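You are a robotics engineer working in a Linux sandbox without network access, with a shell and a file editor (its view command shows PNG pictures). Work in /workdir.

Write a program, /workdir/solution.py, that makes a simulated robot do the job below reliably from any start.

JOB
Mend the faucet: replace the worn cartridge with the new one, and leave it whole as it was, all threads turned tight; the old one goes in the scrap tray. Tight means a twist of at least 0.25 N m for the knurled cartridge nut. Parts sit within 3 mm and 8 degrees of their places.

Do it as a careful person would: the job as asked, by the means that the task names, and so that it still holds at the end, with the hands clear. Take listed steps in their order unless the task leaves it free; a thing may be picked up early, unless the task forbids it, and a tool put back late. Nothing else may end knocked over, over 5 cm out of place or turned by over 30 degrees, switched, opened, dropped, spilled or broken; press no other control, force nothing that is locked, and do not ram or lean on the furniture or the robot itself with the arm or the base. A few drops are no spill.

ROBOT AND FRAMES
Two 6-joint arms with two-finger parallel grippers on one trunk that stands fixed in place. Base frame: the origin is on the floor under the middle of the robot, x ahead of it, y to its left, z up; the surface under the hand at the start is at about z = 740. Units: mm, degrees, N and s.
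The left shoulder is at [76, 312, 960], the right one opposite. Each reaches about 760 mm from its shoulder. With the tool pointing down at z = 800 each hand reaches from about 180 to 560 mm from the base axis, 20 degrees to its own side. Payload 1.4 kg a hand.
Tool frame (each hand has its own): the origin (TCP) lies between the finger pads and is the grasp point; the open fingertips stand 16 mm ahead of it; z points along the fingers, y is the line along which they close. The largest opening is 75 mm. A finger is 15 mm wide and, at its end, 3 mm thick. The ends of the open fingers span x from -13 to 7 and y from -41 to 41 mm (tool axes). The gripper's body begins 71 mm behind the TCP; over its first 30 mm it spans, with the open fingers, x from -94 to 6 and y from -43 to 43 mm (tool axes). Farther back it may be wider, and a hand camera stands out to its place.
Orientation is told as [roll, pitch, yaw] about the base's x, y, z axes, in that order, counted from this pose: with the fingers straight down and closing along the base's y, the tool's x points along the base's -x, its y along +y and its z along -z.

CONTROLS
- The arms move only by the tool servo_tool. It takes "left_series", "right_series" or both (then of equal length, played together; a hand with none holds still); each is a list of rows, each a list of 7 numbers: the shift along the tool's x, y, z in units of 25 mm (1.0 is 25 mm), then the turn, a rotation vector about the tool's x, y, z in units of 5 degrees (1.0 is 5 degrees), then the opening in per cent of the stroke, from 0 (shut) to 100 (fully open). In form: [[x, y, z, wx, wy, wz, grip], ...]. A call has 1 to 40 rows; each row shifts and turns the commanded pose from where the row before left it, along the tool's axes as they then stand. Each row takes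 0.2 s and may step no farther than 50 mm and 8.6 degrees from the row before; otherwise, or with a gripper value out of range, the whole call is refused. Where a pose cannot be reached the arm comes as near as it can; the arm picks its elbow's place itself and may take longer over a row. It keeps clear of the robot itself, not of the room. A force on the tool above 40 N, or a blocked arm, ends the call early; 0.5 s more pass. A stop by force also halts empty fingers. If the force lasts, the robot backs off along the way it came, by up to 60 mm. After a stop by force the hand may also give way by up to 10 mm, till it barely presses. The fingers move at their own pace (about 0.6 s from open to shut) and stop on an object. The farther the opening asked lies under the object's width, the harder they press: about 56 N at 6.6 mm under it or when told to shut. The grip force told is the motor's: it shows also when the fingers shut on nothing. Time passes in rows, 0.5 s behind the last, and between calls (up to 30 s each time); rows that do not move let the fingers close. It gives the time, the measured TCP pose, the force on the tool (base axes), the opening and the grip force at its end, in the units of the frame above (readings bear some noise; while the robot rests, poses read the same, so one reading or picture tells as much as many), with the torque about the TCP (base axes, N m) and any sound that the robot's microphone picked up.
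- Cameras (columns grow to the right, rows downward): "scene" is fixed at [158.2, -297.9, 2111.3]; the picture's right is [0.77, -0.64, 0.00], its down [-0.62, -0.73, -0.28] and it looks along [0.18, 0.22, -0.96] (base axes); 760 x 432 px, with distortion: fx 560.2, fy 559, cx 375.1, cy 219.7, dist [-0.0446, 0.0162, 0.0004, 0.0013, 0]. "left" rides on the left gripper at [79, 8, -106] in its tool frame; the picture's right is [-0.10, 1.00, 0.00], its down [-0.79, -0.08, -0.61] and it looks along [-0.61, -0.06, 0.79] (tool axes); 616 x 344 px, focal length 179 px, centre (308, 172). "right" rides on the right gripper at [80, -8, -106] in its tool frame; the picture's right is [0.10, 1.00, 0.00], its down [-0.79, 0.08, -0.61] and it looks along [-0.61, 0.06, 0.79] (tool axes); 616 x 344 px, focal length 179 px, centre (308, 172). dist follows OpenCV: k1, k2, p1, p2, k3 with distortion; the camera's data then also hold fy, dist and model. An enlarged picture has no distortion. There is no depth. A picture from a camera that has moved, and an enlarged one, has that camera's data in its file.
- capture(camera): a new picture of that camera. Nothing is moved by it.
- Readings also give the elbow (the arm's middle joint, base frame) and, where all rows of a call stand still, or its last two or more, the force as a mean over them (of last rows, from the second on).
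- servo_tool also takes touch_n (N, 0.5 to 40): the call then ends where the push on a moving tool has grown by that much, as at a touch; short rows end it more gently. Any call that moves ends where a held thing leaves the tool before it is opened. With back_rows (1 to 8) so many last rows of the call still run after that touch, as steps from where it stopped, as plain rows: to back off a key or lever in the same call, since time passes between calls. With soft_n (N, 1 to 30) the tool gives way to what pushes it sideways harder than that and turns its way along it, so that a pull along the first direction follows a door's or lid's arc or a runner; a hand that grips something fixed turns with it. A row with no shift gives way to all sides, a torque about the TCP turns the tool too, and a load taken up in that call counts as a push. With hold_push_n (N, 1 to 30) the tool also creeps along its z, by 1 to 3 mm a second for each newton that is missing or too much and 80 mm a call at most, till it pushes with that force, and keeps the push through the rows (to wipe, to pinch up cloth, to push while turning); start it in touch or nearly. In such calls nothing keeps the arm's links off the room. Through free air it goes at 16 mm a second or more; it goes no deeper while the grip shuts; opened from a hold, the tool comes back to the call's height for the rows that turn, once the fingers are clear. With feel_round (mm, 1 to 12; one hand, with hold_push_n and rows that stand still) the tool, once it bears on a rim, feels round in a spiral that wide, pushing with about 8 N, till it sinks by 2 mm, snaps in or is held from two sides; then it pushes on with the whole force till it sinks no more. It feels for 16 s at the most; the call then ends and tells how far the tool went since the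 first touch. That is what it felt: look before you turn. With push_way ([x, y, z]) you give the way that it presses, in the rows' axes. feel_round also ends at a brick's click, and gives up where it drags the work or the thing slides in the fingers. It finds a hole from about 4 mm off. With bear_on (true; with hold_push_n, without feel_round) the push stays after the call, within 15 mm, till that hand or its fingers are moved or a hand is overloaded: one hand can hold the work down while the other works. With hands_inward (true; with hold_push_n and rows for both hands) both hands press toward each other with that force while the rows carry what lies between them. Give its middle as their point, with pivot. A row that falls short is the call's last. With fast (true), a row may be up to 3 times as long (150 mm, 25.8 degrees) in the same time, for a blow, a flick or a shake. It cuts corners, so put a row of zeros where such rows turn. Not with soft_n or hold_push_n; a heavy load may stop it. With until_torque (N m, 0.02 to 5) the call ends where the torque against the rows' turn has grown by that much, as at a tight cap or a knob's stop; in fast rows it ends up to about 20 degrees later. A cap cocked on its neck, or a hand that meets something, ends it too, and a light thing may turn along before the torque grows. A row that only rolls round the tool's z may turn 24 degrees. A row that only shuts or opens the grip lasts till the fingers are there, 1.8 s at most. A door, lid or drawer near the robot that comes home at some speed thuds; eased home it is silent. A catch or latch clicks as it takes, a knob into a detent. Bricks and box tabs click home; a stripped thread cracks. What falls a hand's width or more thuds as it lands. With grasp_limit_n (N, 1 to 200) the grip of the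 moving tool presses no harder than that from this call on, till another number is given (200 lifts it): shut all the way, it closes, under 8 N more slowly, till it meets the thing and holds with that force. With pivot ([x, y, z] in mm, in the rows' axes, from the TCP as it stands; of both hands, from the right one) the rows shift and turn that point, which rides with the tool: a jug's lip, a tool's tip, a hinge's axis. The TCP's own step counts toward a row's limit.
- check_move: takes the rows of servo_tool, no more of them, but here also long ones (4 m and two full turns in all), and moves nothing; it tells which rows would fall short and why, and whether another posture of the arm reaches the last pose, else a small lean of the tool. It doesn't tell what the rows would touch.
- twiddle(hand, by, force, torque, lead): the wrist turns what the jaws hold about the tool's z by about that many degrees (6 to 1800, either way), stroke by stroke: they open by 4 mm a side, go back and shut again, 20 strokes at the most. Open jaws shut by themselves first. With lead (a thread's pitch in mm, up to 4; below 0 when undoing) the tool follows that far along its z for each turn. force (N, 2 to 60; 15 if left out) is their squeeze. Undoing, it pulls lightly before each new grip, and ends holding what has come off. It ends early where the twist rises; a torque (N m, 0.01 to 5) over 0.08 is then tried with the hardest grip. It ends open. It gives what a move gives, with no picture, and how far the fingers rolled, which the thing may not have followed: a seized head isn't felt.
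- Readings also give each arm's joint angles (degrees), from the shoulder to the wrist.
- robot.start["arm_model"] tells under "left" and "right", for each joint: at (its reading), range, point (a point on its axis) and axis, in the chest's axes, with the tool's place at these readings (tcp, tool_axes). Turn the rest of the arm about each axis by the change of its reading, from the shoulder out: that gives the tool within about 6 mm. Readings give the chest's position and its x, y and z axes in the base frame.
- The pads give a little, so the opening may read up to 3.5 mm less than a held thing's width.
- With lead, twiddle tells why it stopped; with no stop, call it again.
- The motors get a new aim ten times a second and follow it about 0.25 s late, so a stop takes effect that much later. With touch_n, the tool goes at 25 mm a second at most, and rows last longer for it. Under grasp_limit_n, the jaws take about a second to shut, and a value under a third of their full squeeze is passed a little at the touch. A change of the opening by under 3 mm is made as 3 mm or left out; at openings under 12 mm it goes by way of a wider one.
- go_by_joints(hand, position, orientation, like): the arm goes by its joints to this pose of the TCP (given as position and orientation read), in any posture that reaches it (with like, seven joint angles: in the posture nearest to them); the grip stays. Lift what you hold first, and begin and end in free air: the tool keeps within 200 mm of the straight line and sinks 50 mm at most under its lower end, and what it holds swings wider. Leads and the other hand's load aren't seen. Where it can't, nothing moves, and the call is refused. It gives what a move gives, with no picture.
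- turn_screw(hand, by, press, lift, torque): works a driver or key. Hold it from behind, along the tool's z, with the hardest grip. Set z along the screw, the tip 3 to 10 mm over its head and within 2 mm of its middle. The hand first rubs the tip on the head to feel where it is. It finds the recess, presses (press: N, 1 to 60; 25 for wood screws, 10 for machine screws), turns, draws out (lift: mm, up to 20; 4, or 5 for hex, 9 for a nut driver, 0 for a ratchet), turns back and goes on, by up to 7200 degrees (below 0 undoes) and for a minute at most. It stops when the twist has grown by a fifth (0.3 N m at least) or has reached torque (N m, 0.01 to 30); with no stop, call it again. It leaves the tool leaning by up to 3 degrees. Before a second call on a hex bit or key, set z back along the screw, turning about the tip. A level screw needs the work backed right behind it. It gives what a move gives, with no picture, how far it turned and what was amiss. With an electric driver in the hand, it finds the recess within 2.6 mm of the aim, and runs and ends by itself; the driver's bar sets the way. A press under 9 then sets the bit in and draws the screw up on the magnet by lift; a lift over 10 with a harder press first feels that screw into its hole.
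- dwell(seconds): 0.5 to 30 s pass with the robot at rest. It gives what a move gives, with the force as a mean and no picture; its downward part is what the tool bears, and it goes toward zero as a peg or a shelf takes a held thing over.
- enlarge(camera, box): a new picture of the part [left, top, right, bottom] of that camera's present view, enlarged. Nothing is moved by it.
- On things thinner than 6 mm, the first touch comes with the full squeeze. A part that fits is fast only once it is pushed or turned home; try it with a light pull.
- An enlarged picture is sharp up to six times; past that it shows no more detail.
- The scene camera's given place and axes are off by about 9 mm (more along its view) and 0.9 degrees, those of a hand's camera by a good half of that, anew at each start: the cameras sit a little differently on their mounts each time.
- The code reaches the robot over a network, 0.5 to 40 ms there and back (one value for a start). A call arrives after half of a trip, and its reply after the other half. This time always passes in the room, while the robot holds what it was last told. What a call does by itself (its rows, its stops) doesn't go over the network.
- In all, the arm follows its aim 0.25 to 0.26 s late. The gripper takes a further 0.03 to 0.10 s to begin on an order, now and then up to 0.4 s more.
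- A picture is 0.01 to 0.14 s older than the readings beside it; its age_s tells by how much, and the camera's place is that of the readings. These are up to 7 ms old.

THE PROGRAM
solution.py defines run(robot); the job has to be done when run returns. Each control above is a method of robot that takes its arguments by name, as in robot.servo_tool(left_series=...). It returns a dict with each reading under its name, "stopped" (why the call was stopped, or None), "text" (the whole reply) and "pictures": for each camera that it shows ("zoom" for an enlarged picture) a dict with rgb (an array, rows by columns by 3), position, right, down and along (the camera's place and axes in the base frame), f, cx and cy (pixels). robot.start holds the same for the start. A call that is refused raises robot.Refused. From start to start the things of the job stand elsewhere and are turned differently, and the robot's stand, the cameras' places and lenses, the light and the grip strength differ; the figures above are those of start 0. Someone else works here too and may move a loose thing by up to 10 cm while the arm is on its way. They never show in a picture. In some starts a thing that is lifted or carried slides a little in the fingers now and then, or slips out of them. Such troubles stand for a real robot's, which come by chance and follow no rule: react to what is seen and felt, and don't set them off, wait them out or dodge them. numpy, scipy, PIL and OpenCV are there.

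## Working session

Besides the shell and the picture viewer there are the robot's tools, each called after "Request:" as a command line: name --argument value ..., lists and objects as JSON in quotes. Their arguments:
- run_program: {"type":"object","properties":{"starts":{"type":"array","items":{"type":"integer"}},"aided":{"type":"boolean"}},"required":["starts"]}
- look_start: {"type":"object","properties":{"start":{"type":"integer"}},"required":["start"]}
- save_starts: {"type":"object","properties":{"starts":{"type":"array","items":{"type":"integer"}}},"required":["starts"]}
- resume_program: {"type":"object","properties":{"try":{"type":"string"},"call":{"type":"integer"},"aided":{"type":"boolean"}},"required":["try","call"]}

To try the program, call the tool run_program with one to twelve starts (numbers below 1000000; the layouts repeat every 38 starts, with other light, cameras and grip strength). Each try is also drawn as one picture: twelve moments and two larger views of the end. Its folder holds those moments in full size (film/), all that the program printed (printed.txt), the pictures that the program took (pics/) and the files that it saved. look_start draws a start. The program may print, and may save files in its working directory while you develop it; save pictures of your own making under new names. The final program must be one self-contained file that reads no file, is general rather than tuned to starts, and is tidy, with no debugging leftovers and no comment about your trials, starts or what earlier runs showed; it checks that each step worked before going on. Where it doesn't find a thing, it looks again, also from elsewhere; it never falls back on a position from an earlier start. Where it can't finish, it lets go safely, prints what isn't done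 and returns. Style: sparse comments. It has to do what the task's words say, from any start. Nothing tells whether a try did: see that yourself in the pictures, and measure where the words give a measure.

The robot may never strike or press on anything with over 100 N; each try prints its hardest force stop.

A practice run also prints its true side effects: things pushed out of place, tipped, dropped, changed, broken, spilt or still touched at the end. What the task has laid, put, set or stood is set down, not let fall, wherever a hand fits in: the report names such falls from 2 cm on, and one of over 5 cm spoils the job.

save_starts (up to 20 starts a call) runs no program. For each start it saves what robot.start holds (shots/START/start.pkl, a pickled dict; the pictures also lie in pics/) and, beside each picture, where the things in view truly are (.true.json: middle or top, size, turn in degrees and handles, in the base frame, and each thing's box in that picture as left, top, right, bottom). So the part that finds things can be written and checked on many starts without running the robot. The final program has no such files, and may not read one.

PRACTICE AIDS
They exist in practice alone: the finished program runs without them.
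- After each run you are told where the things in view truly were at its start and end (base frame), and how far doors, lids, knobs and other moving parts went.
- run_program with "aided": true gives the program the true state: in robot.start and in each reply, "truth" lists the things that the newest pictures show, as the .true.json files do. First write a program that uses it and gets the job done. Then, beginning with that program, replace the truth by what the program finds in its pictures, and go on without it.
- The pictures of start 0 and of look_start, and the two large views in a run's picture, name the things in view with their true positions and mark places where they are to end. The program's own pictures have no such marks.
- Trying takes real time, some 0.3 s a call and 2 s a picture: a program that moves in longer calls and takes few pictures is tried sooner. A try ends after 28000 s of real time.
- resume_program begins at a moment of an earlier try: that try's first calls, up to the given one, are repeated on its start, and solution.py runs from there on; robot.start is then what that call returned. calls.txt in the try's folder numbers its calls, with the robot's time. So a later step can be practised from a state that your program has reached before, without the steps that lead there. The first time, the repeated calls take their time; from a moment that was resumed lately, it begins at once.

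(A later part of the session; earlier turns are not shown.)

View /workdir/runs/029_start5/film.png

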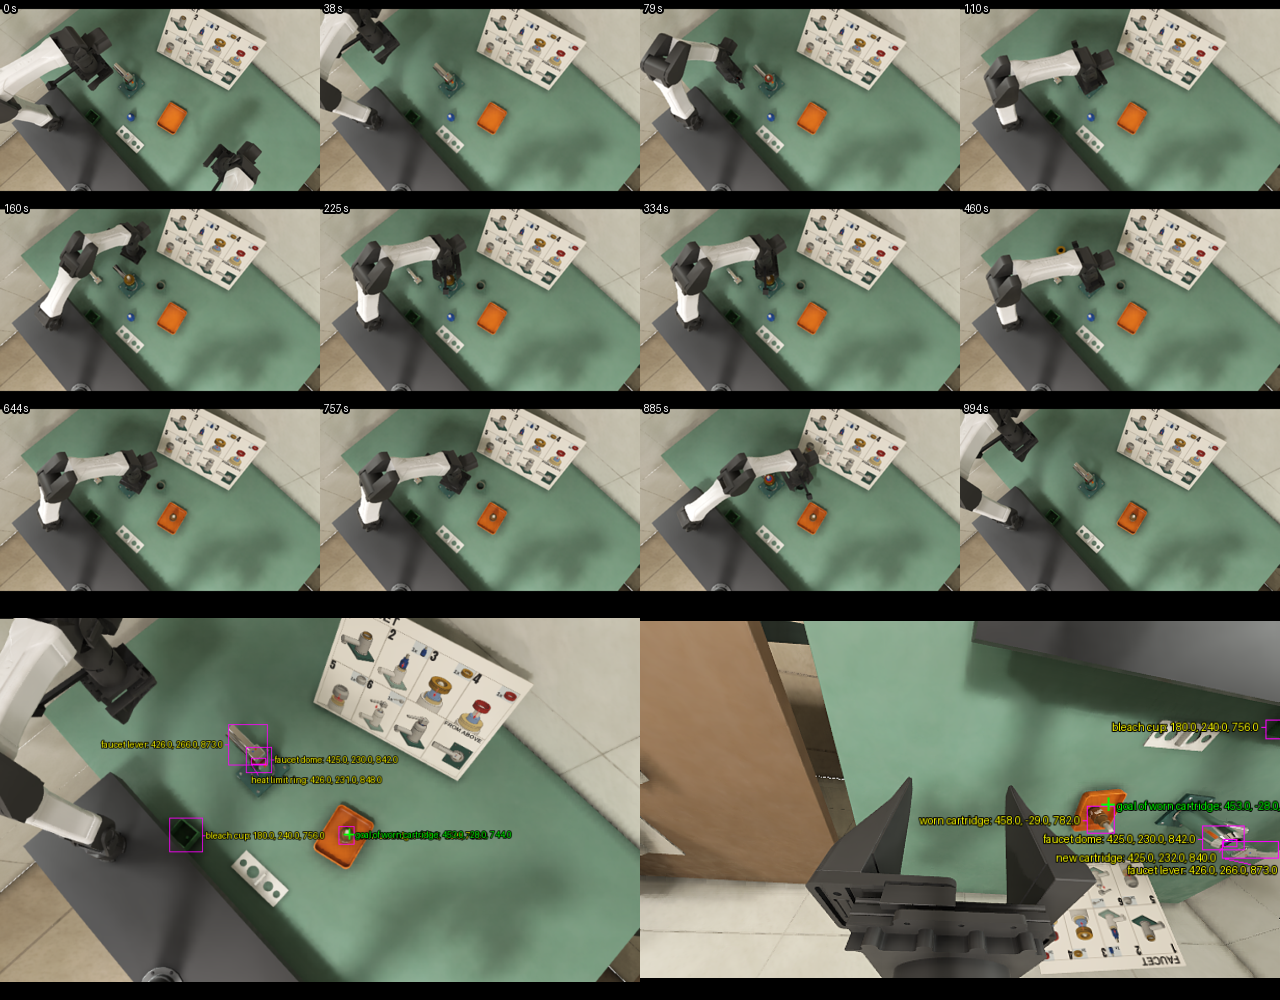

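```bash
cd /workdir; ls; wc -l src/*.py dev/*; cat src/a_geom.py src/b_vision.py
```

```text
__pycache__
dev
pics
runs
shots
solution.py
src
start0
  220 src/a_geom.py
  170 src/b_vision.py
   70 src/c_parts.py
   55 src/d_chain.py
  173 src/e_arm.py
  353 src/f_bench.py
  387 src/g_job.py
  108 dev/base0.py
    6 dev/build.sh
   35 dev/cal1.py
   38 dev/cal2.py
   46 dev/cal3.py
   61 dev/dims.py
   98 dev/hooks.py
   38 dev/kin.py
   22 dev/model_p.py
   20 dev/mont.py
   25 dev/vt.py
 1925 total
"""Mend the faucet: take it apart, swap the cartridge, and put it together again.

Lengths are in mm and angles in degrees; poses are 4 x 4 matrices.
"""
import itertools
from collections import namedtuple

import cv2
import numpy as np
from scipy.spatial.transform import Rotation

TABLE = 740.0
UP = np.array([0.0, 0.0, 1.0])
TOOL_DOWN = np.diag([-1.0, 1.0, -1.0])


class Trouble(Exception):
    """A step that could not be done."""


class Dropped(Trouble):
    """The held part has left the fingers."""


# ---------------------------------------------------------------- poses

def rot(vector):
    return cv2.Rodrigues(np.radians(np.asarray(vector, float)))[0]


def pose(place=(0, 0, 0), turn=(0, 0, 0)):
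    T = np.eye(4)
    T[:3, :3] = turn if np.ndim(turn) == 2 else rot(turn)
    T[:3, 3] = place
    return T


def inv(T):
    return pose(-T[:3, :3].T @ T[:3, 3], T[:3, :3].T)


def apply(T, points):
    return np.asarray(points, float) @ T[:3, :3].T + T[:3, 3]


def between(A, B):
    """Shift and rotation vector that lead from A to B, in the axes of A."""
    D = inv(A) @ B
    return np.r_[D[:3, 3], Rotation.from_matrix(D[:3, :3]).as_rotvec(degrees=True)]


def stepped(T, step):
    return T @ pose(step[:3], step[3:])


def shifted(T, by):
    return pose(by) @ T


def raised(T, by):
    return shifted(T, UP * by)


def spun(T, point, angle):
    """T turned about the vertical through a point."""
    return upright(point, angle) @ pose(-np.asarray(point)) @ T


def upright(place, yaw=0.0):
    return pose(place, (0, 0, yaw))


def yaw_of(T):
    return float(np.degrees(np.arctan2(T[1, 0] - T[0, 1], T[0, 0] + T[1, 1])))


def tilt_of(T):
    return float(np.degrees(np.arccos(np.clip(T[2, 2], -1, 1))))


def wrap(angle, period=360.0):
    return (angle + period / 2) % period - period / 2


def norm(v):
    return float(np.linalg.norm(v))


def spread(*sigmas):
    return np.diag(np.square(np.array(sigmas, float)))


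def jacobian(pose_at, count):
    """How a pose moves, in its own axes, with each of the numbers it depends on."""
    base = pose_at(np.zeros(count))
    return np.transpose([between(base, pose_at(e * 0.01)) for e in np.eye(count)]) * 100


def eased(length):
    """Fractions of a way, for steps of at most 1 that begin and end gently."""
    count = max(1, int(np.ceil(1.57 * length)))
    return (1 - np.cos(np.pi * np.arange(1, count + 1) / count)) / 2


def tool_at(place, yaw, tilt=0.0):
    """The tool pointing down, turned about the vertical and leant about the line the fingers close on."""
    return upright(place, yaw) @ pose(turn=TOOL_DOWN @ rot((0, tilt, 0)))


# ---------------------------------------------------------------- shapes

def line(a, b, weight, gap=2.0):
    """Edge samples as rows: point, tangent, weight."""
    a, b = np.array(a, float), np.array(b, float)
    n = max(2, int(norm(b - a) / gap))
    points = a + np.outer((np.arange(n) + 0.5) / n, b - a)
    return np.c_[points, np.tile((b - a) / norm(b - a), (n, 1)), np.full(n, weight)]


def circle(radius, z, weight, x=0.0, y=0.0):
    n = max(12, int(radius * 2.6))
    a = np.arange(n) * 2 * np.pi / n
    c, s = np.cos(a), np.sin(a)
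    return np.c_[x + radius * c, y + radius * s, np.full(n, z), -s, c, 0 * a, np.full(n, weight)]


class Round:
    """A turned solid. Its outline and its bore are lists of (radius, z, weight of that edge)."""

    def __init__(self, outline, bore=(), sides=1.0, at=np.eye(4)):
        self.outline, self.bore = np.array(outline, float), np.array(bore, float).reshape(-1, 3)
        self.sides, self.at, self.back = sides, at, inv(at)
        rims = [circle(*rim) for rim in [*outline, *bore] if rim[2]]
        self.rims = np.vstack(rims) if rims else np.zeros((0, 7))

    def edges(self, eye):
        eye = apply(self.back, eye)
        found = [self.rims]
        for (r0, z0, _), (r1, z1, _) in zip(self.outline, self.outline[1:]):
            if z1 - z0 < 3 or not self.sides:
                continue
            cosine = (r0 + (r1 - r0) * (eye[2] - z0) / (z1 - z0)) / max(norm(eye[:2]), 1e-6)
            for side in (-1, 1) if abs(cosine) < 0.95 else ():
                a = np.arctan2(eye[1], eye[0]) + side * np.arccos(cosine)
                c, s = np.cos(a), np.sin(a)
                found.append(line((r0 * c, r0 * s, z0), (r1 * c, r1 * s, z1), self.sides, 2.5))
        e = np.vstack(found)
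        return np.c_[apply(self.at, e[:, :3]), e[:, 3:6] @ self.at[:3, :3].T, e[:, 6]]

    def contains(self, points, skin=0.25):
        p = apply(self.back, points)
        r, z = np.hypot(p[..., 0], p[..., 1]), p[..., 2]
        low, high = self.outline[0, 1] + skin, self.outline[-1, 1] - skin
        inside = (z > low) & (z < high) & (r < np.interp(z + skin, self.outline[:, 1], self.outline[:, 0]) - skin)
        if len(self.bore):
            inside &= r > np.interp(z, self.bore[:, 1], self.bore[:, 0]) + skin
        return inside


class Block:
    """A box, with weights for its bottom, upright and top edges."""

    def __init__(self, low, high, weights, gap=2.0):
        self.low, self.high = np.array(low, float), np.array(high, float)
        (x0, y0, z0), (x1, y1, z1) = low, high
        ring = [(x0, y0), (x1, y0), (x1, y1), (x0, y1)]
        found = [np.zeros((0, 7))]
        for a, b in zip(ring, ring[1:] + ring[:1]):
            ends = [((*a, z0), (*b, z0)), ((*a, z0), (*a, z1)), ((*a, z1), (*b, z1))]
            found += [line(*end, weight, gap) for end, weight in zip(ends, weights) if weight]
        self.lines = np.vstack(found)

    def edges(self, eye):
        return self.lines

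    def contains(self, points, skin=0.25):
        return np.all((points > self.low + skin) & (points < self.high - skin), axis=-1)


class Marks:
    """Edges that are drawn on a surface."""

    def __init__(self, *samples):
        self.lines = np.vstack(samples)

    def edges(self, eye):
        return self.lines

    def contains(self, points, skin=0.25):
        return np.zeros(points.shape[:-1], bool)


class Placed:
    """A piece of a shape, set at a pose within a larger shape."""

    def __init__(self, piece, at):
        self.piece, self.at, self.back = piece, at, inv(at)

    def edges(self, eye):
        e = self.piece.edges(apply(self.back, eye))
        return np.c_[apply(self.at, e[:, :3]), e[:, 3:6] @ self.at[:3, :3].T, e[:, 6]]

    def contains(self, points, skin=0.25):
        return self.piece.contains(apply(self.back, points), skin)



def hidden(points, eye, solids):
    """Which points are hidden from the eye by the solids, given as (shape, pose)."""
    rays = eye - points
    rays /= np.linalg.norm(rays, axis=1)[:, None]
    steps = np.r_[0.7, 1.3, 2:30:1.5, 30:170:3.5]
    samples = points[:, None] + rays[:, None] * steps[:, None]
    blocked = np.zeros(len(points), bool)
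    for shape, T in solids:
        local = apply(inv(T), samples)
        for piece in shape:
            blocked |= piece.contains(local).any(axis=1)
    return blocked


# ---------------------------------------------------------------- fitting shapes to pictures

Fit = namedtuple('Fit', 'T cov match count score', defaults=(0.0, 0.0, -1.0))


# Greenness and warmth, as differences from the table's.
PALETTE = [
    ('table', 0, 0), ('table', 0.01, -0.09), ('table', 0, 0.2), ('teal', 0.06, -0.27), ('teal', 0.13, -0.45),
    ('grey', -0.16, 0.12), ('grey', -0.2, -0.15), ('green', 0.3, 0), ('blue', -0.18, -0.9), ('red', -0.55, 1.2),
    ('brown', -0.06, 0.75), ('yellow', 0.2, 1.3), ('yellow', 0, 1.6)]


def camera_pose(shot):
    return pose(shot['position'], Rotation.from_matrix(np.transpose([shot['right'], shot['down'], shot['along']])).as_matrix())


class Picture:
    """A picture with its edges and colours. Points are given in the camera's axes."""

    def __init__(self, shot):
        self.rgb = np.asarray(shot['rgb'])[..., :3].astype(np.float32)
        self.f, self.centre = float(shot['f']), np.array([shot['cx'], shot['cy']], float) - 0.5
        self.size = np.array(self.rgb.shape[1::-1])
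        self.covered = np.zeros(self.rgb.shape[:2], np.uint8)
        smooth = cv2.GaussianBlur(16 * np.sqrt(self.rgb * (130 / max(np.median(self.rgb[..., 1]), 30)) + 8), (0, 0), 0.9)
        gx, gy = (cv2.Sobel(smooth, cv2.CV_32F, *d) / 8 for d in ((1, 0), (0, 1)))
        self.tensor = np.dstack([(gx * gx).sum(2), (gx * gy).sum(2), (gy * gy).sum(2)])
        self.maps = {}
        r, g, b = np.log(cv2.GaussianBlur(self.rgb, (0, 0), 0.8) + 10).transpose(2, 0, 1)
        self.hues, self.table_hue = np.dstack([g - (r + b) / 2, r - b]), np.zeros(2)

    def project(self, points):
        return self.centre + self.f * points[..., :2] / np.maximum(points[..., 2:], 1.0)

    def rays(self, pixels):
        flat = (np.asarray(pixels, float) - self.centre) / self.f
        return np.concatenate([flat, np.ones_like(flat[..., :1])], axis=-1)

    def shows(self, pixels, border=3):
        inside = np.all((pixels >= border) & (pixels < self.size - 1 - border), axis=-1)
        return inside & (self.at(self.covered, pixels) == 0)

    def at(self, image, pixels):
        u = np.clip(np.rint(pixels), 0, self.size - 1).astype(int)
        return image[u[..., 1], u[..., 0]]

    def colours(self, points):
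        """The name of the colour seen at each point; empty where the picture doesn't show it."""
        pixels = self.project(points)
        hues = self.at(self.hues, pixels) - self.table_hue
        gaps = [4 * (hues[..., 0] - green) ** 2 + (hues[..., 1] - warm) ** 2 for _, green, warm in PALETTE]
        names = np.array([name for name, _, _ in PALETTE])[np.argmin(gaps, axis=0)]
        return np.where(self.shows(pixels, 1) & (points[..., 2] > 1), names, '')

    def cover(self, corners):
        cv2.fillConvexPoly(self.covered, cv2.convexHull(np.rint(self.project(corners).clip(-9999, 9999)).astype(np.int32)), 1)

    def edge_map(self, blur):
        """Edge strength for eight directions of the normal, spread over `blur` pixels."""
        if blur not in self.maps:
            xx, xy, yy = self.tensor.transpose(2, 0, 1)
            strength = np.sqrt(np.hypot(xx - yy, 2 * xy))
            strength = np.clip(strength - 0.6 * cv2.blur(strength, (9, 9)) - 0.5, 0, None)
            strength = strength / (strength + 2.5) * (self.covered == 0)
            twice = np.arctan2(2 * xy, xx - yy)
            disc = cv2.getStructuringElement(cv2.MORPH_ELLIPSE, (blur | 1, blur | 1))
            layers = [strength * np.clip(np.cos(twice - k * np.pi / 4), 0, 1) ** 3 for k in range(8)]
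            self.maps[blur] = np.array([cv2.GaussianBlur(cv2.dilate(layer.astype(np.float32), disc), (0, 0), blur / 2.5)
                                        for layer in layers])
        return self.maps[blur]

    def edges_along(self, pixels, normals, reach):
        """Offsets and strengths of the edges met along each normal."""
        steps = np.arange(-reach - 1, reach + 1.1, 0.5)
        at = (pixels[:, None] + normals[:, None] * steps[:, None]).astype(np.float32)
        t = cv2.remap(self.tensor, at[..., 0], at[..., 1], cv2.INTER_LINEAR, borderMode=cv2.BORDER_REPLICATE)
        nx, ny = normals[:, :1], normals[:, 1:]
        across = t[..., 0] * nx * nx + 2 * t[..., 1] * nx * ny + t[..., 2] * ny * ny
        g = np.sqrt(np.clip(across, 0, None))
        clean = across > 5 * (t[..., 0] + t[..., 2] - across)
        left, mid, right = g[:, :-4], g[:, 2:-2], g[:, 4:]
        peak = (mid >= g[:, 1:-3]) & (mid > g[:, 3:-1]) & clean[:, 2:-2] & (mid > 1.0)
        offsets = steps[2:-2] + np.clip(0.5 * (right - left) / np.maximum(2 * mid - left - right, 1e-3), -0.5, 0.5)
        return offsets, peak * (mid - 1.0) / (mid + 3.0)


def outline(picture, shape, T, others=()):
    """The visible edge samples of a shape at T; `others` are (shape, pose) that may hide it."""
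    back = inv(T)
    e = np.vstack([piece.edges(back[:3, 3]) for piece in shape])
    e = e[picture.shows(picture.project(apply(T, e[:, :3])))]
    return e[~hidden(e[:, :3], back[:3, 3], [(shape, np.eye(4))] + [(s, back @ S) for s, S in others])]


def linearised(picture, e, T):
    """Pixels and normals of edge samples, and how the pixels move with a step of T."""
    p = apply(T, e[:, :3])
    pixels = picture.project(p)
    by_point = np.zeros((len(p), 2, 3))
    by_point[:, 0, 0] = by_point[:, 1, 1] = 1
    by_point[:, :, 2] = -p[:, :2] / p[:, 2:]
    by_shift = by_point * (picture.f / p[:, 2, None, None]) @ T[:3, :3]
    along = np.einsum('nij,nj->ni', by_shift, e[:, 3:6])
    normals = along[:, ::-1] * (1, -1) / (np.linalg.norm(along, axis=1)[:, None] + 1e-9)
    return pixels, normals, np.concatenate([by_shift, np.radians(np.cross(e[:, None, :3], by_shift))], axis=2)


def guesses(picture, e, T, cov, keep):
    """Poses within the spread `cov` round T at which the edges roughly fit."""
    e = e[np.linspace(0, len(e) - 1, min(len(e), 220)).astype(int)]
    pixels, normals, J = linearised(picture, e, T)
    layer = np.rint(np.arctan2(normals[:, 1], normals[:, 0]) / (np.pi / 8)).astype(int) % 8
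    root = np.linalg.cholesky(cov + 1e-6 * np.eye(6))
    sway, axes = np.linalg.eigh(root.T @ np.einsum('nia,nib->ab', J, J) @ root / len(e))
    sway = np.sqrt(np.clip(sway, 1e-9, None))
    blur = next((b for b in (2, 3, 5, 8) if np.prod(np.maximum(1, 2.5 * sway / b)) < 500), 12)
    draws = np.random.default_rng(0).standard_normal((6, 6000)).T * 1.3

    def scores(z, blur):
        u = pixels + (J.reshape(-1, 6) @ (root @ axes @ z.T)).T.reshape(len(z), -1, 2)
        u = np.clip(np.rint(u), 0, picture.size - 1).astype(int)
        fit = picture.edge_map(blur)[layer, u[..., 1], u[..., 0]] @ e[:, 6] / e[:, 6].sum()
        return fit * np.exp(-0.012 * (z * z).sum(1))

    z = draws * np.minimum(1, sway / blur)
    ranked, found = z[np.argsort(-scores(z, blur))[:400]], []
    while len(ranked) and len(found) < keep:
        best = ranked[0]
        ranked = ranked[np.linalg.norm((ranked - best) * sway, axis=1) > 2.5 * blur]
        for fine in (blur, max(2, blur // 2), 2):
            z = np.vstack([best, best + draws[:300] * np.minimum(0.5, 0.7 * fine / sway)])
            best = z[np.argmax(scores(z, fine))]
        found.append(stepped(T, root @ axes @ best))
    return found


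def refine(picture, shape, T, prior, cov, others=()):
    """Pull the shape from T onto the picture's edges, held by the prior pose with its spread."""
    hold = np.linalg.inv(cov + 1e-6 * np.eye(6))
    for widths in ((3.0, 3.0, 2.0), (2.0, 1.4, 1.4), (1.0, 1.0, 1.0)):
        e = outline(picture, shape, T, others)
        if len(e) < 12:
            return Fit(T, cov)
        pixels, normals, J = linearised(picture, e, T)
        A = np.einsum('ni,nia->na', normals, J)
        offsets, strength = picture.edges_along(pixels, normals, int(3 * widths[0]) + 1)
        away, step = between(prior, T), np.zeros(6)
        for width in widths:
            pull = strength * np.exp(-0.5 * ((offsets - (A @ step)[:, None]) / width) ** 2)
            total = pull.sum(1)
            aim = (pull * offsets).sum(1) / (total + 1e-9)
            met = total / (total + 0.15)
            weight = e[:, 6] * met / (2.5 * width) ** 2
            info = A.T @ (A * weight[:, None]) + hold
            step = np.linalg.solve(info, A.T @ (weight * aim) - hold @ away)
        T = stepped(T, step)
    return Fit(T, np.linalg.inv(info), float(met @ e[:, 6] / e[:, 6].sum()), float(met @ e[:, 6]))


def locate(picture, shape, prior, cov, others=(), keep=3):
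    """The best fit of a shape near the prior pose, which is in the camera's axes."""
    best, e = Fit(prior, cov), outline(picture, shape, prior, others)
    for T in guesses(picture, e, prior, cov, keep) if len(e) >= 12 else ():
        fit = refine(picture, shape, T, prior, cov, others)
        away = between(prior, fit.T)
        score = min(fit.match, fit.count / e[:, 6].sum()) - 0.002 * away @ np.linalg.solve(cov + 1e-6 * np.eye(6), away)
        if score > best.score:
            best = fit._replace(score=score)
    return best
```

```bash
cd /workdir; cat src/c_parts.py src/d_chain.py src/e_arm.py
```

```text
# ---------------------------------------------------------------- the faucet and its parts
# Each has its origin in the middle of its foot; spout, lug and blade point along its y.

BODY = [
    Block((-55, -42, 0), (55, 42, 8.2), (0.3, 0, 1), 3),
    Marks(*[circle(3.6, 9.6, 2, x, y) for x in (-45.05, 45.05) for y in (-32.2, 32.2)]),
    Round([(30.1, 9.3, 0.5), (30.1, 11.3, 0), (26.8, 11.31, 0.7), (26.8, 85.65, 1)], sides=0.4),
    Round([(20.5, 86, 0.3), (20.5, 95.7, 1)], [(17.9, 86, 0), (17.9, 95.7, 1)]),
    Round([(12, 20, 0), (12, 114, 0.2)], sides=0.2, at=pose((0, 0, 44.5), (-80, 0, 0)))]
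STEM = Block((-4.9, -4.9, 54.1), (4.9, 4.9, 75.7), (1, 1, 1), 1.3)
BARREL = Round([(17.5, 0, 1), (17.5, 7.1, 1), (17.5, 35.1, 1), (16.5, 35.8, 0.3), (12, 35.81, 0.5), (12, 53, 1), (11, 54.1, 0.5)])
LUG = Block((-2.5, 17, 26), (2.5, 19.9, 34.9), (1, 1, 1), 1.2)
RING = [Round([(16.55, 0, 1), (16.55, 10.55, 1)], [(12.6, 0, 1), (12.6, 10.55, 1)])]
NUT = [Round([(23.85, 0, 0.7), (23.85, 14.7, 1)], [(20.6, 0, 0.5), (20.6, 11.4, 0), (12.4, 11.5, 1), (12.4, 14.7, 1)])]
DOME = [Round([(26.85, 0, 0.5), (26.85, 20.3, 0.7), (21.3, 32, 1.5)], [(24.7, 0, 0.5), (24.7, 20.3, 0), (17.9, 32, 1.5)], sides=0.5)]
LEVER = [
    Block((-15, -15, 0), (15, 15, 16.6), (1, 0.7, 0.5)),
    Block((-14.2, -14.2, 16.6), (14.2, 14.2, 23.3), (0, 0, 0.8)),
    Block((-7.6, 15, 18), (7.6, 86, 22.5), (0.4, 0, 0.6), 3),
    Marks(*[circle(2.45, 23.6, 2, x, 6.7) for x in (-4.05, 4.05)])]
TRAY = [Block(low, high, (0.5, 0, 1), 4) for low, high in [
    ((-50, -53, 0), (-46, 53, 22)), ((46, -53, 0), (50, 53, 22)), ((-38, -65, 0), (38, -61, 22)), ((-38, 61, 0), (38, 65, 22))]]
TRAY.append(Block((-46, -61, 0), (46, 61, 4), (0, 0, 0)))
PITCH = 1.5


class Thing:
    """Something that stands on the table, or on another thing.

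    It shows from above as a patch of `colour` and `area`; `turns` are the ways it may lie along that patch.
    """

    def __init__(self, name, shape, colour, area, level, turns=(0,)):
        self.name, self.shape, self.colour, self.area, self.level, self.turns = name, shape, colour, area, level, turns
        self.points = np.vstack([piece.edges(np.array([300.0, 0, 0]))[:, :3] for piece in shape])[::3]
        self.middle = np.zeros(3)
        self.base, self.at, self.seen_by = None, None, None

    @property
    def T(self):
        return self.at if self.base is None else self.base.T @ self.at

    def stand(self, place, yaw, seen_by=None):
        self.base, self.at, self.seen_by = None, upright((*place[:2], TABLE), yaw), seen_by


class Part(Thing):
    """A part of the faucet.

    The fingers read `width` on it and reach down to `tips` above its foot. Its foot sits at `seat` above the
    table, begins to fit closely at `mouth`, within `capture` of the axis, and is off the faucet at `clear`.
    """

    def __init__(self, *looks, width, tips, seat, mouth, capture, clear=138, yaws=range(-180, 180, 15), tilts=(0, -5, -10)):
        super().__init__(*looks)
        self.width, self.tips, self.seat, self.mouth, self.capture, self.clear = width, tips, seat, mouth, capture, clear
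        self.opening = min(75, width + 22)
        self.grasps = np.array([self.grasp(yaw, tilt) for yaw in yaws for tilt in tilts])

    def grasp(self, yaw, tilt):
        """The tool's pose in the part's axes."""
        lean = np.radians(tilt)
        lowest = 8 * np.cos(lean) + max(-10 * np.sin(lean), 4 * np.sin(lean))
        return tool_at((0, 0, self.tips + lowest), yaw, tilt) @ pose((3, 0, -8))


def cartridge(name, colour):
    return Part(name, [BARREL, STEM, LUG], colour, 1300, 28, (0, 22, 45, 67), width=22.7, tips=39.5, seat=62, mouth=96,
                capture=1.5, clear=96, tilts=(0, -10, -20, -30, -40, -50))


# ---------------------------------------------------------------- the arms

def about(axis, angles):
    return Rotation.from_rotvec(np.radians(angles)[:, None] * axis).as_matrix()


def angle_about(axis, a, b):
    return np.degrees(np.arctan2(np.cross(a, b) @ axis, (a * b).sum(-1) - (a @ axis) * (b @ axis)))


class Chain:
    """An arm's kinematics, for many poses at once: a swivel, three parallel hinges and a wrist."""

    def __init__(self, model, chest):
        moving = [i for i, (low, high) in enumerate(model['range']) if high > low]
        self.at, self.range = np.array(model['at'])[moving], np.array(model['range'])[moving]
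        self.points = apply(chest, np.array(model['point'])[moving])
        self.axes = np.array(model['axis'])[moving] @ chest[:3, :3].T
        self.axes /= np.linalg.norm(self.axes, axis=1)[:, None]
        self.tool = chest @ pose(model['tcp'], Rotation.from_matrix(np.transpose(model['tool_axes'])).as_matrix())
        self.wrist = self.points[5] + self.axes[5] * ((self.points[4] - self.points[5]) @ self.axes[5])

    def poses(self, joints):
        T = np.tile(self.tool, (len(joints), 1, 1))
        for i in range(5, -1, -1):
            R = about(self.axes[i], joints[:, i] - self.at[i])
            T[:, :3, 3] -= self.points[i]
            T[:, :3] = R @ T[:, :3]
            T[:, :3, 3] += self.points[i]
        return T

    def joints(self, poses, errors=0.0):
        """Joint angles with the elbow up, less their errors, and by how many degrees they keep off their limits."""
        (swivel, hinge, _, _, side, roll), (base, shoulder, elbow, fore) = self.axes, self.points[:4]
        turn = poses[:, :3, :3] @ self.tool[:3, :3].T
        wrist = poses[:, :3, 3] + turn @ (self.wrist - self.tool[:3, 3]) - base
        aside = np.degrees(np.arcsin((self.wrist - base) @ hinge / np.linalg.norm(wrist[:, :2], axis=1).clip(1)))
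        q0 = angle_about(swivel, np.cross(hinge, UP), wrist) - aside * (swivel @ UP)
        back = about(swivel, -q0)
        turn, wrist = back @ turn, np.einsum('nij,nj->ni', back, wrist) + base
        along, lean = turn @ roll, np.cross(side, roll) @ hinge
        q4 = np.degrees(np.arcsin(np.clip(along @ hinge, -1, 1)) - np.arcsin(roll @ hinge)) * np.sign(lean)
        leant = about(side, q4)
        pitch = angle_about(hinge, leant @ roll, along)
        q5 = angle_about(roll, hinge @ turn, hinge @ leant)
        reach = wrist - about(hinge, pitch) @ (self.wrist - fore) - shoulder
        upper, lower = norm(np.cross(hinge, elbow - shoulder)), norm(np.cross(hinge, fore - elbow))
        bend = (np.square(np.cross(hinge, reach)).sum(1) - upper ** 2 - lower ** 2) / (2 * upper * lower)
        q2 = np.degrees(np.arccos(np.clip(bend, -1, 1))) - angle_about(hinge, elbow - shoulder, fore - elbow)
        q1 = angle_about(hinge, elbow - shoulder + about(hinge, q2) @ (fore - elbow), reach)
        q = wrap(self.at + np.c_[q0, q1, q2, pitch - q1 - q2, q4, q5] - errors)
        spare = np.minimum(q - self.range[:, 0], self.range[:, 1] - q).min(1)
        return q, np.minimum(spare, (0.985 - abs(bend)) * 200)


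def finger_edges(width):
    found = []
    for s in (-1, 1):
        y = s * (width / 2 + np.array([0, 0.6, 1.6, 1.8, 3.4, 7.5, 22.2]))
        found += [line((5.62, y[4], 13), (5.86, y[5], -10.84), 1, 1), line((5.86, y[5], -10.84), (5.96, y[6], -46), 1, 1.5),
                  line((4, y[0], 16.81), (-7, y[0], 15.58), 1, 1), line((-10, y[0] - 0.3 * s, 11.14), (-45, y[3], -27.28), 1, 1.5),
                  line((6.29, y[1], 15.52), (6.29, y[2], 15.52), 3, 0.3)]
    return [Marks(*found)]


def hand_points(width):
    """Points on the fingers, the gripper's body, the wrist and the camera, in the tool's axes."""
    found = [Block((-94, -43, -101), (6, 43, -71), (1, 1, 0), 16).lines, Block((-100, -55, -200), (15, 55, -101), (1, 0, 1), 25).lines,
             Block((15, -20, -125), (100, 20, -88), (0, 0, 1), 14).lines, *[line((x, -43, -71), (x, 43, -71), 1, 16) for x in (-70, -45, -20)]]
    points = [samples[:, :3] for samples in found]
    for z, back, thick in (16, -7, 3), (8, -13, 4.5), (-3, -23, 6.5), (-14, -33, 9), (-27, -45, 14), (-42, -58, 21), (-56, -71, 28):
        points += [np.array([(7, 0, z), (7, thick, z), (back / 2, thick / 2, z), (back, 1, z)]) * (1, s, 1) + (0, s * width / 2, 0)
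                   for s in (-1, 1)]
    return np.vstack(points)


class Arm:
    """An arm with soft joints. It learns their friction, and how far they truly lie from their readings."""

    def __init__(self, robot, side):
        start = robot.start
        self.robot, self.side, self.lens = robot, side, start['pictures'][side]
        self.chain = Chain(start['arm_model'][side], pose(start['chest position'], np.transpose(start['chest axes'])))
        self.home = tool_at((265, 440 if side == 'left' else -440, 1015), 0)
        # How far the command has to lead each joint, going down and going up.
        self.play = np.array([[-0.22, -0.85, -0.55, -0.35, -0.35, -0.3], [0.22, 0.57, 0.55, 0.35, 0.35, 0.3]])
        # Lasting errors of the six joints, then those that change with the posture.
        self.errors, self.doubt = np.zeros(12), spread(*[1.6] * 6, *[0.3] * 6)
        self.held, self.grasp, self.grip, self.joints = None, None, 100.0, self.chain.at
        self.read(start)
        self.lose_track()
        self.camera = inv(self.reading) @ camera_pose(self.lens)

    def read(self, reply):
        name = self.side + '_'
        turn = Rotation.from_euler('xyz', reply[name + 'orientation'], degrees=True).as_matrix()
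        self.reading = pose(reply[name + 'position'], turn @ TOOL_DOWN)
        self.width, self.torque, self.elbow = reply[name + 'grip_width'], reply[name + 'torque'], reply[name + 'elbow']
        self.stopped, self.text = reply['stopped'], reply['text']
        before, self.joints = self.joints, self.chain.joints(self.reading[None])[0][0]
        keep = np.repeat([1, np.exp(-abs(self.joints - before).sum() / 100)], 6)
        self.errors = self.errors * keep
        self.doubt = self.doubt * np.outer(keep, keep) + np.diag((1 - keep ** 2) * 0.3 ** 2)

    def lose_track(self):
        self.command, self.aim, self.lead, self.tracked = self.reading, self.joints, np.zeros(6), False

    def true(self, joints):
        return self.chain.poses(np.atleast_2d(joints) + self.errors[:6] + self.errors[6:])

    def solve(self, tools):
        """The joint readings at which the tool truly has these poses, and their distance from the limits."""
        return self.chain.joints(np.reshape(tools, (-1, 4, 4)), self.errors[:6] + self.errors[6:])

    @property
    def tool(self):
        return self.true(self.joints)[0]

    @property
    def aimed(self):
        return self.true(self.aim)[0]

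    @property
    def eye(self):
        return self.tool @ self.camera

    def sway(self, T):
        """How a thing at T seems to move with each error of the joints."""
        J = jacobian(lambda e: inv(self.true(self.joints + e)[0]) @ T, 6)
        return np.c_[J, J]

    def learn(self, sway, cov, step, cov_after):
        """Take in a sighting that moved a pose by `step` and narrowed its spread from `cov` to `cov_after`."""
        gain = self.doubt @ sway.T @ np.linalg.inv(cov)
        self.errors = self.errors + gain @ step
        self.doubt = self.doubt - gain @ (cov - cov_after) @ gain.T

    def send(self, rows, **options):
        self.read(self.robot.servo_tool(**{self.side + '_series': [[*map(float, row), self.grip] for row in rows]}, **options))
        if self.stopped:
            self.lose_track()
        if self.held and self.grip == 0 and (self.width < self.held.width - 5 or 'left the tool' in (self.stopped or '')):
            part, self.held = self.held, None
            part.stand(self.tool[:3, 3], yaw_of(self.tool @ self.grasp))
            raise Dropped(f'the {part.name} slipped out of the fingers')

    def follow(self, path, free=True, **options):
        """Lead the joints through `path`, a row each. A free move also shows how much they lag."""
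        for first in range(0, len(path), 40):
            start, commands = self.joints, []
            for before, joints in zip([start, *path[first:]], path[first:first + 40]):
                way = joints - before
                self.lead = np.where(abs(way) > 0.02, np.where(way > 0, self.play[1], self.play[0]), self.lead)
                commands.append(joints + self.lead)
            poses = [self.command, *self.chain.poses(np.array(commands))]
            self.command, self.aim = poses[-1], joints
            self.send([between(a, b) / (25, 25, 25, 5, 5, 5) for a, b in zip(poses, poses[1:])], **options)
            if self.stopped:
                return
        if free:
            lag = np.clip(self.aim - self.joints, -0.5, 0.5) * (abs(self.joints - start) > 0.15)
            self.play += 0.3 * lag * (self.play == self.lead)

    def trace(self, tools, **options):
        path, spare = self.solve(tools)
        if spare.min() < 0:
            raise Trouble('the arm cannot reach that far')
        self.follow(path, **options)

    def move(self, T, step=15.0, **options):
        """Go straight to T, by at most `step` a row."""
        start = self.aimed
        way = between(start, T)
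        self.trace([stepped(start, way * s) for s in eased(max(norm(way[:3]) / step, norm(way[3:]) / 5))], **options)

    def turn(self, point, angle, rise=0.0, **options):
        """Turn about the vertical through a point, after a step up or down."""
        start = raised(self.aimed, rise)
        self.trace([start, *[spun(start, point, angle * s) for s in eased(abs(angle) / 7)]], free=False, **options)

    def relax(self):
        """Stay where the hand is, and press on nothing."""
        self.aim, self.lead = self.joints, self.play.mean(0)
        before, self.command = self.command, self.chain.poses((self.aim + self.lead)[None])[0]
        way = between(before, self.command)
        steps = [before, *[stepped(before, way * s) for s in eased(max(norm(way[:3]) / 25, norm(way[3:]) / 6))]]
        self.send([between(a, b) / (25, 25, 25, 5, 5, 5) for a, b in zip(steps, steps[1:])])

    def fingers(self, width):
        self.grip = min(100.0, width / 0.75)
        self.send(np.zeros((2, 6)))

    def jump(self, reading):
        """Go to a pose by the robot's own means, after which the command is known again."""
        angles = Rotation.from_matrix(reading[:3, :3] @ TOOL_DOWN).as_euler('xyz', degrees=True)
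        self.read(self.robot.go_by_joints(hand=self.side, position=reading[:3, 3].tolist(), orientation=angles.tolist(),
                                          like=np.insert(self.joints, 2, 0).tolist()))
        self.lose_track()
        if not self.stopped:
            self.command, self.tracked = reading, True
            self.lead = self.chain.joints(reading[None])[0][0] - self.joints

    def picture(self, points, most=5.0):
        """An enlarged picture that just holds these points of the room."""
        size = np.array(self.lens['rgb'].shape[1::-1], float)
        seen = apply(inv(self.eye), points)
        pixels = np.clip(self.lens['f'] * seen[:, :2] / seen[:, 2:].clip(10) + (self.lens['cx'], self.lens['cy']), 0, size)
        half = size / 2 * np.clip((np.ptp(pixels, axis=0) / size).max(), 1 / most, 1)
        middle = np.clip((pixels.min(0) + pixels.max(0)) / 2, half, size - half)
        return Picture(self.robot.enlarge(camera=self.side, box=[*map(float, middle - half), *map(float, middle + half)])['pictures']['zoom'])

    def find_camera(self):
        """Tell from a picture of the fingers how the camera sits on the hand."""
        picture = self.picture(apply(self.tool, [(6, -62, -25), (6, 62, -25), (0, 0, 30)]))
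        fit = locate(picture, finger_edges(self.width), inv(self.camera), spread(5, 5, 5, 0.35, 0.35, 0.35))
        if fit.match > 0.55:
            self.camera = inv(fit.T)
        return fit.match > 0.55

    def cover_fingers(self, picture):
        back = inv(self.camera)
        for s in (-1, 1):
            for corners in ([(7, 3.5, 17), (6.5, 8.5, -10.5), (-33, 0, -10.5), (-8, -1, 16), (6, -1, 17.5)],
                            [(6.5, 8.5, -10.5), (6.5, 28, -56), (6.5, 28, -75), (-85, 2, -71), (-33, 0, -10.5)]):
                picture.cover(apply(back, (np.array(corners) + (0, self.width / 2, 0)) * (1, s, 1)))
        picture.cover(apply(back, [(6.5, y, z) for y in (-70, 70) for z in (-60, -150)]))
```

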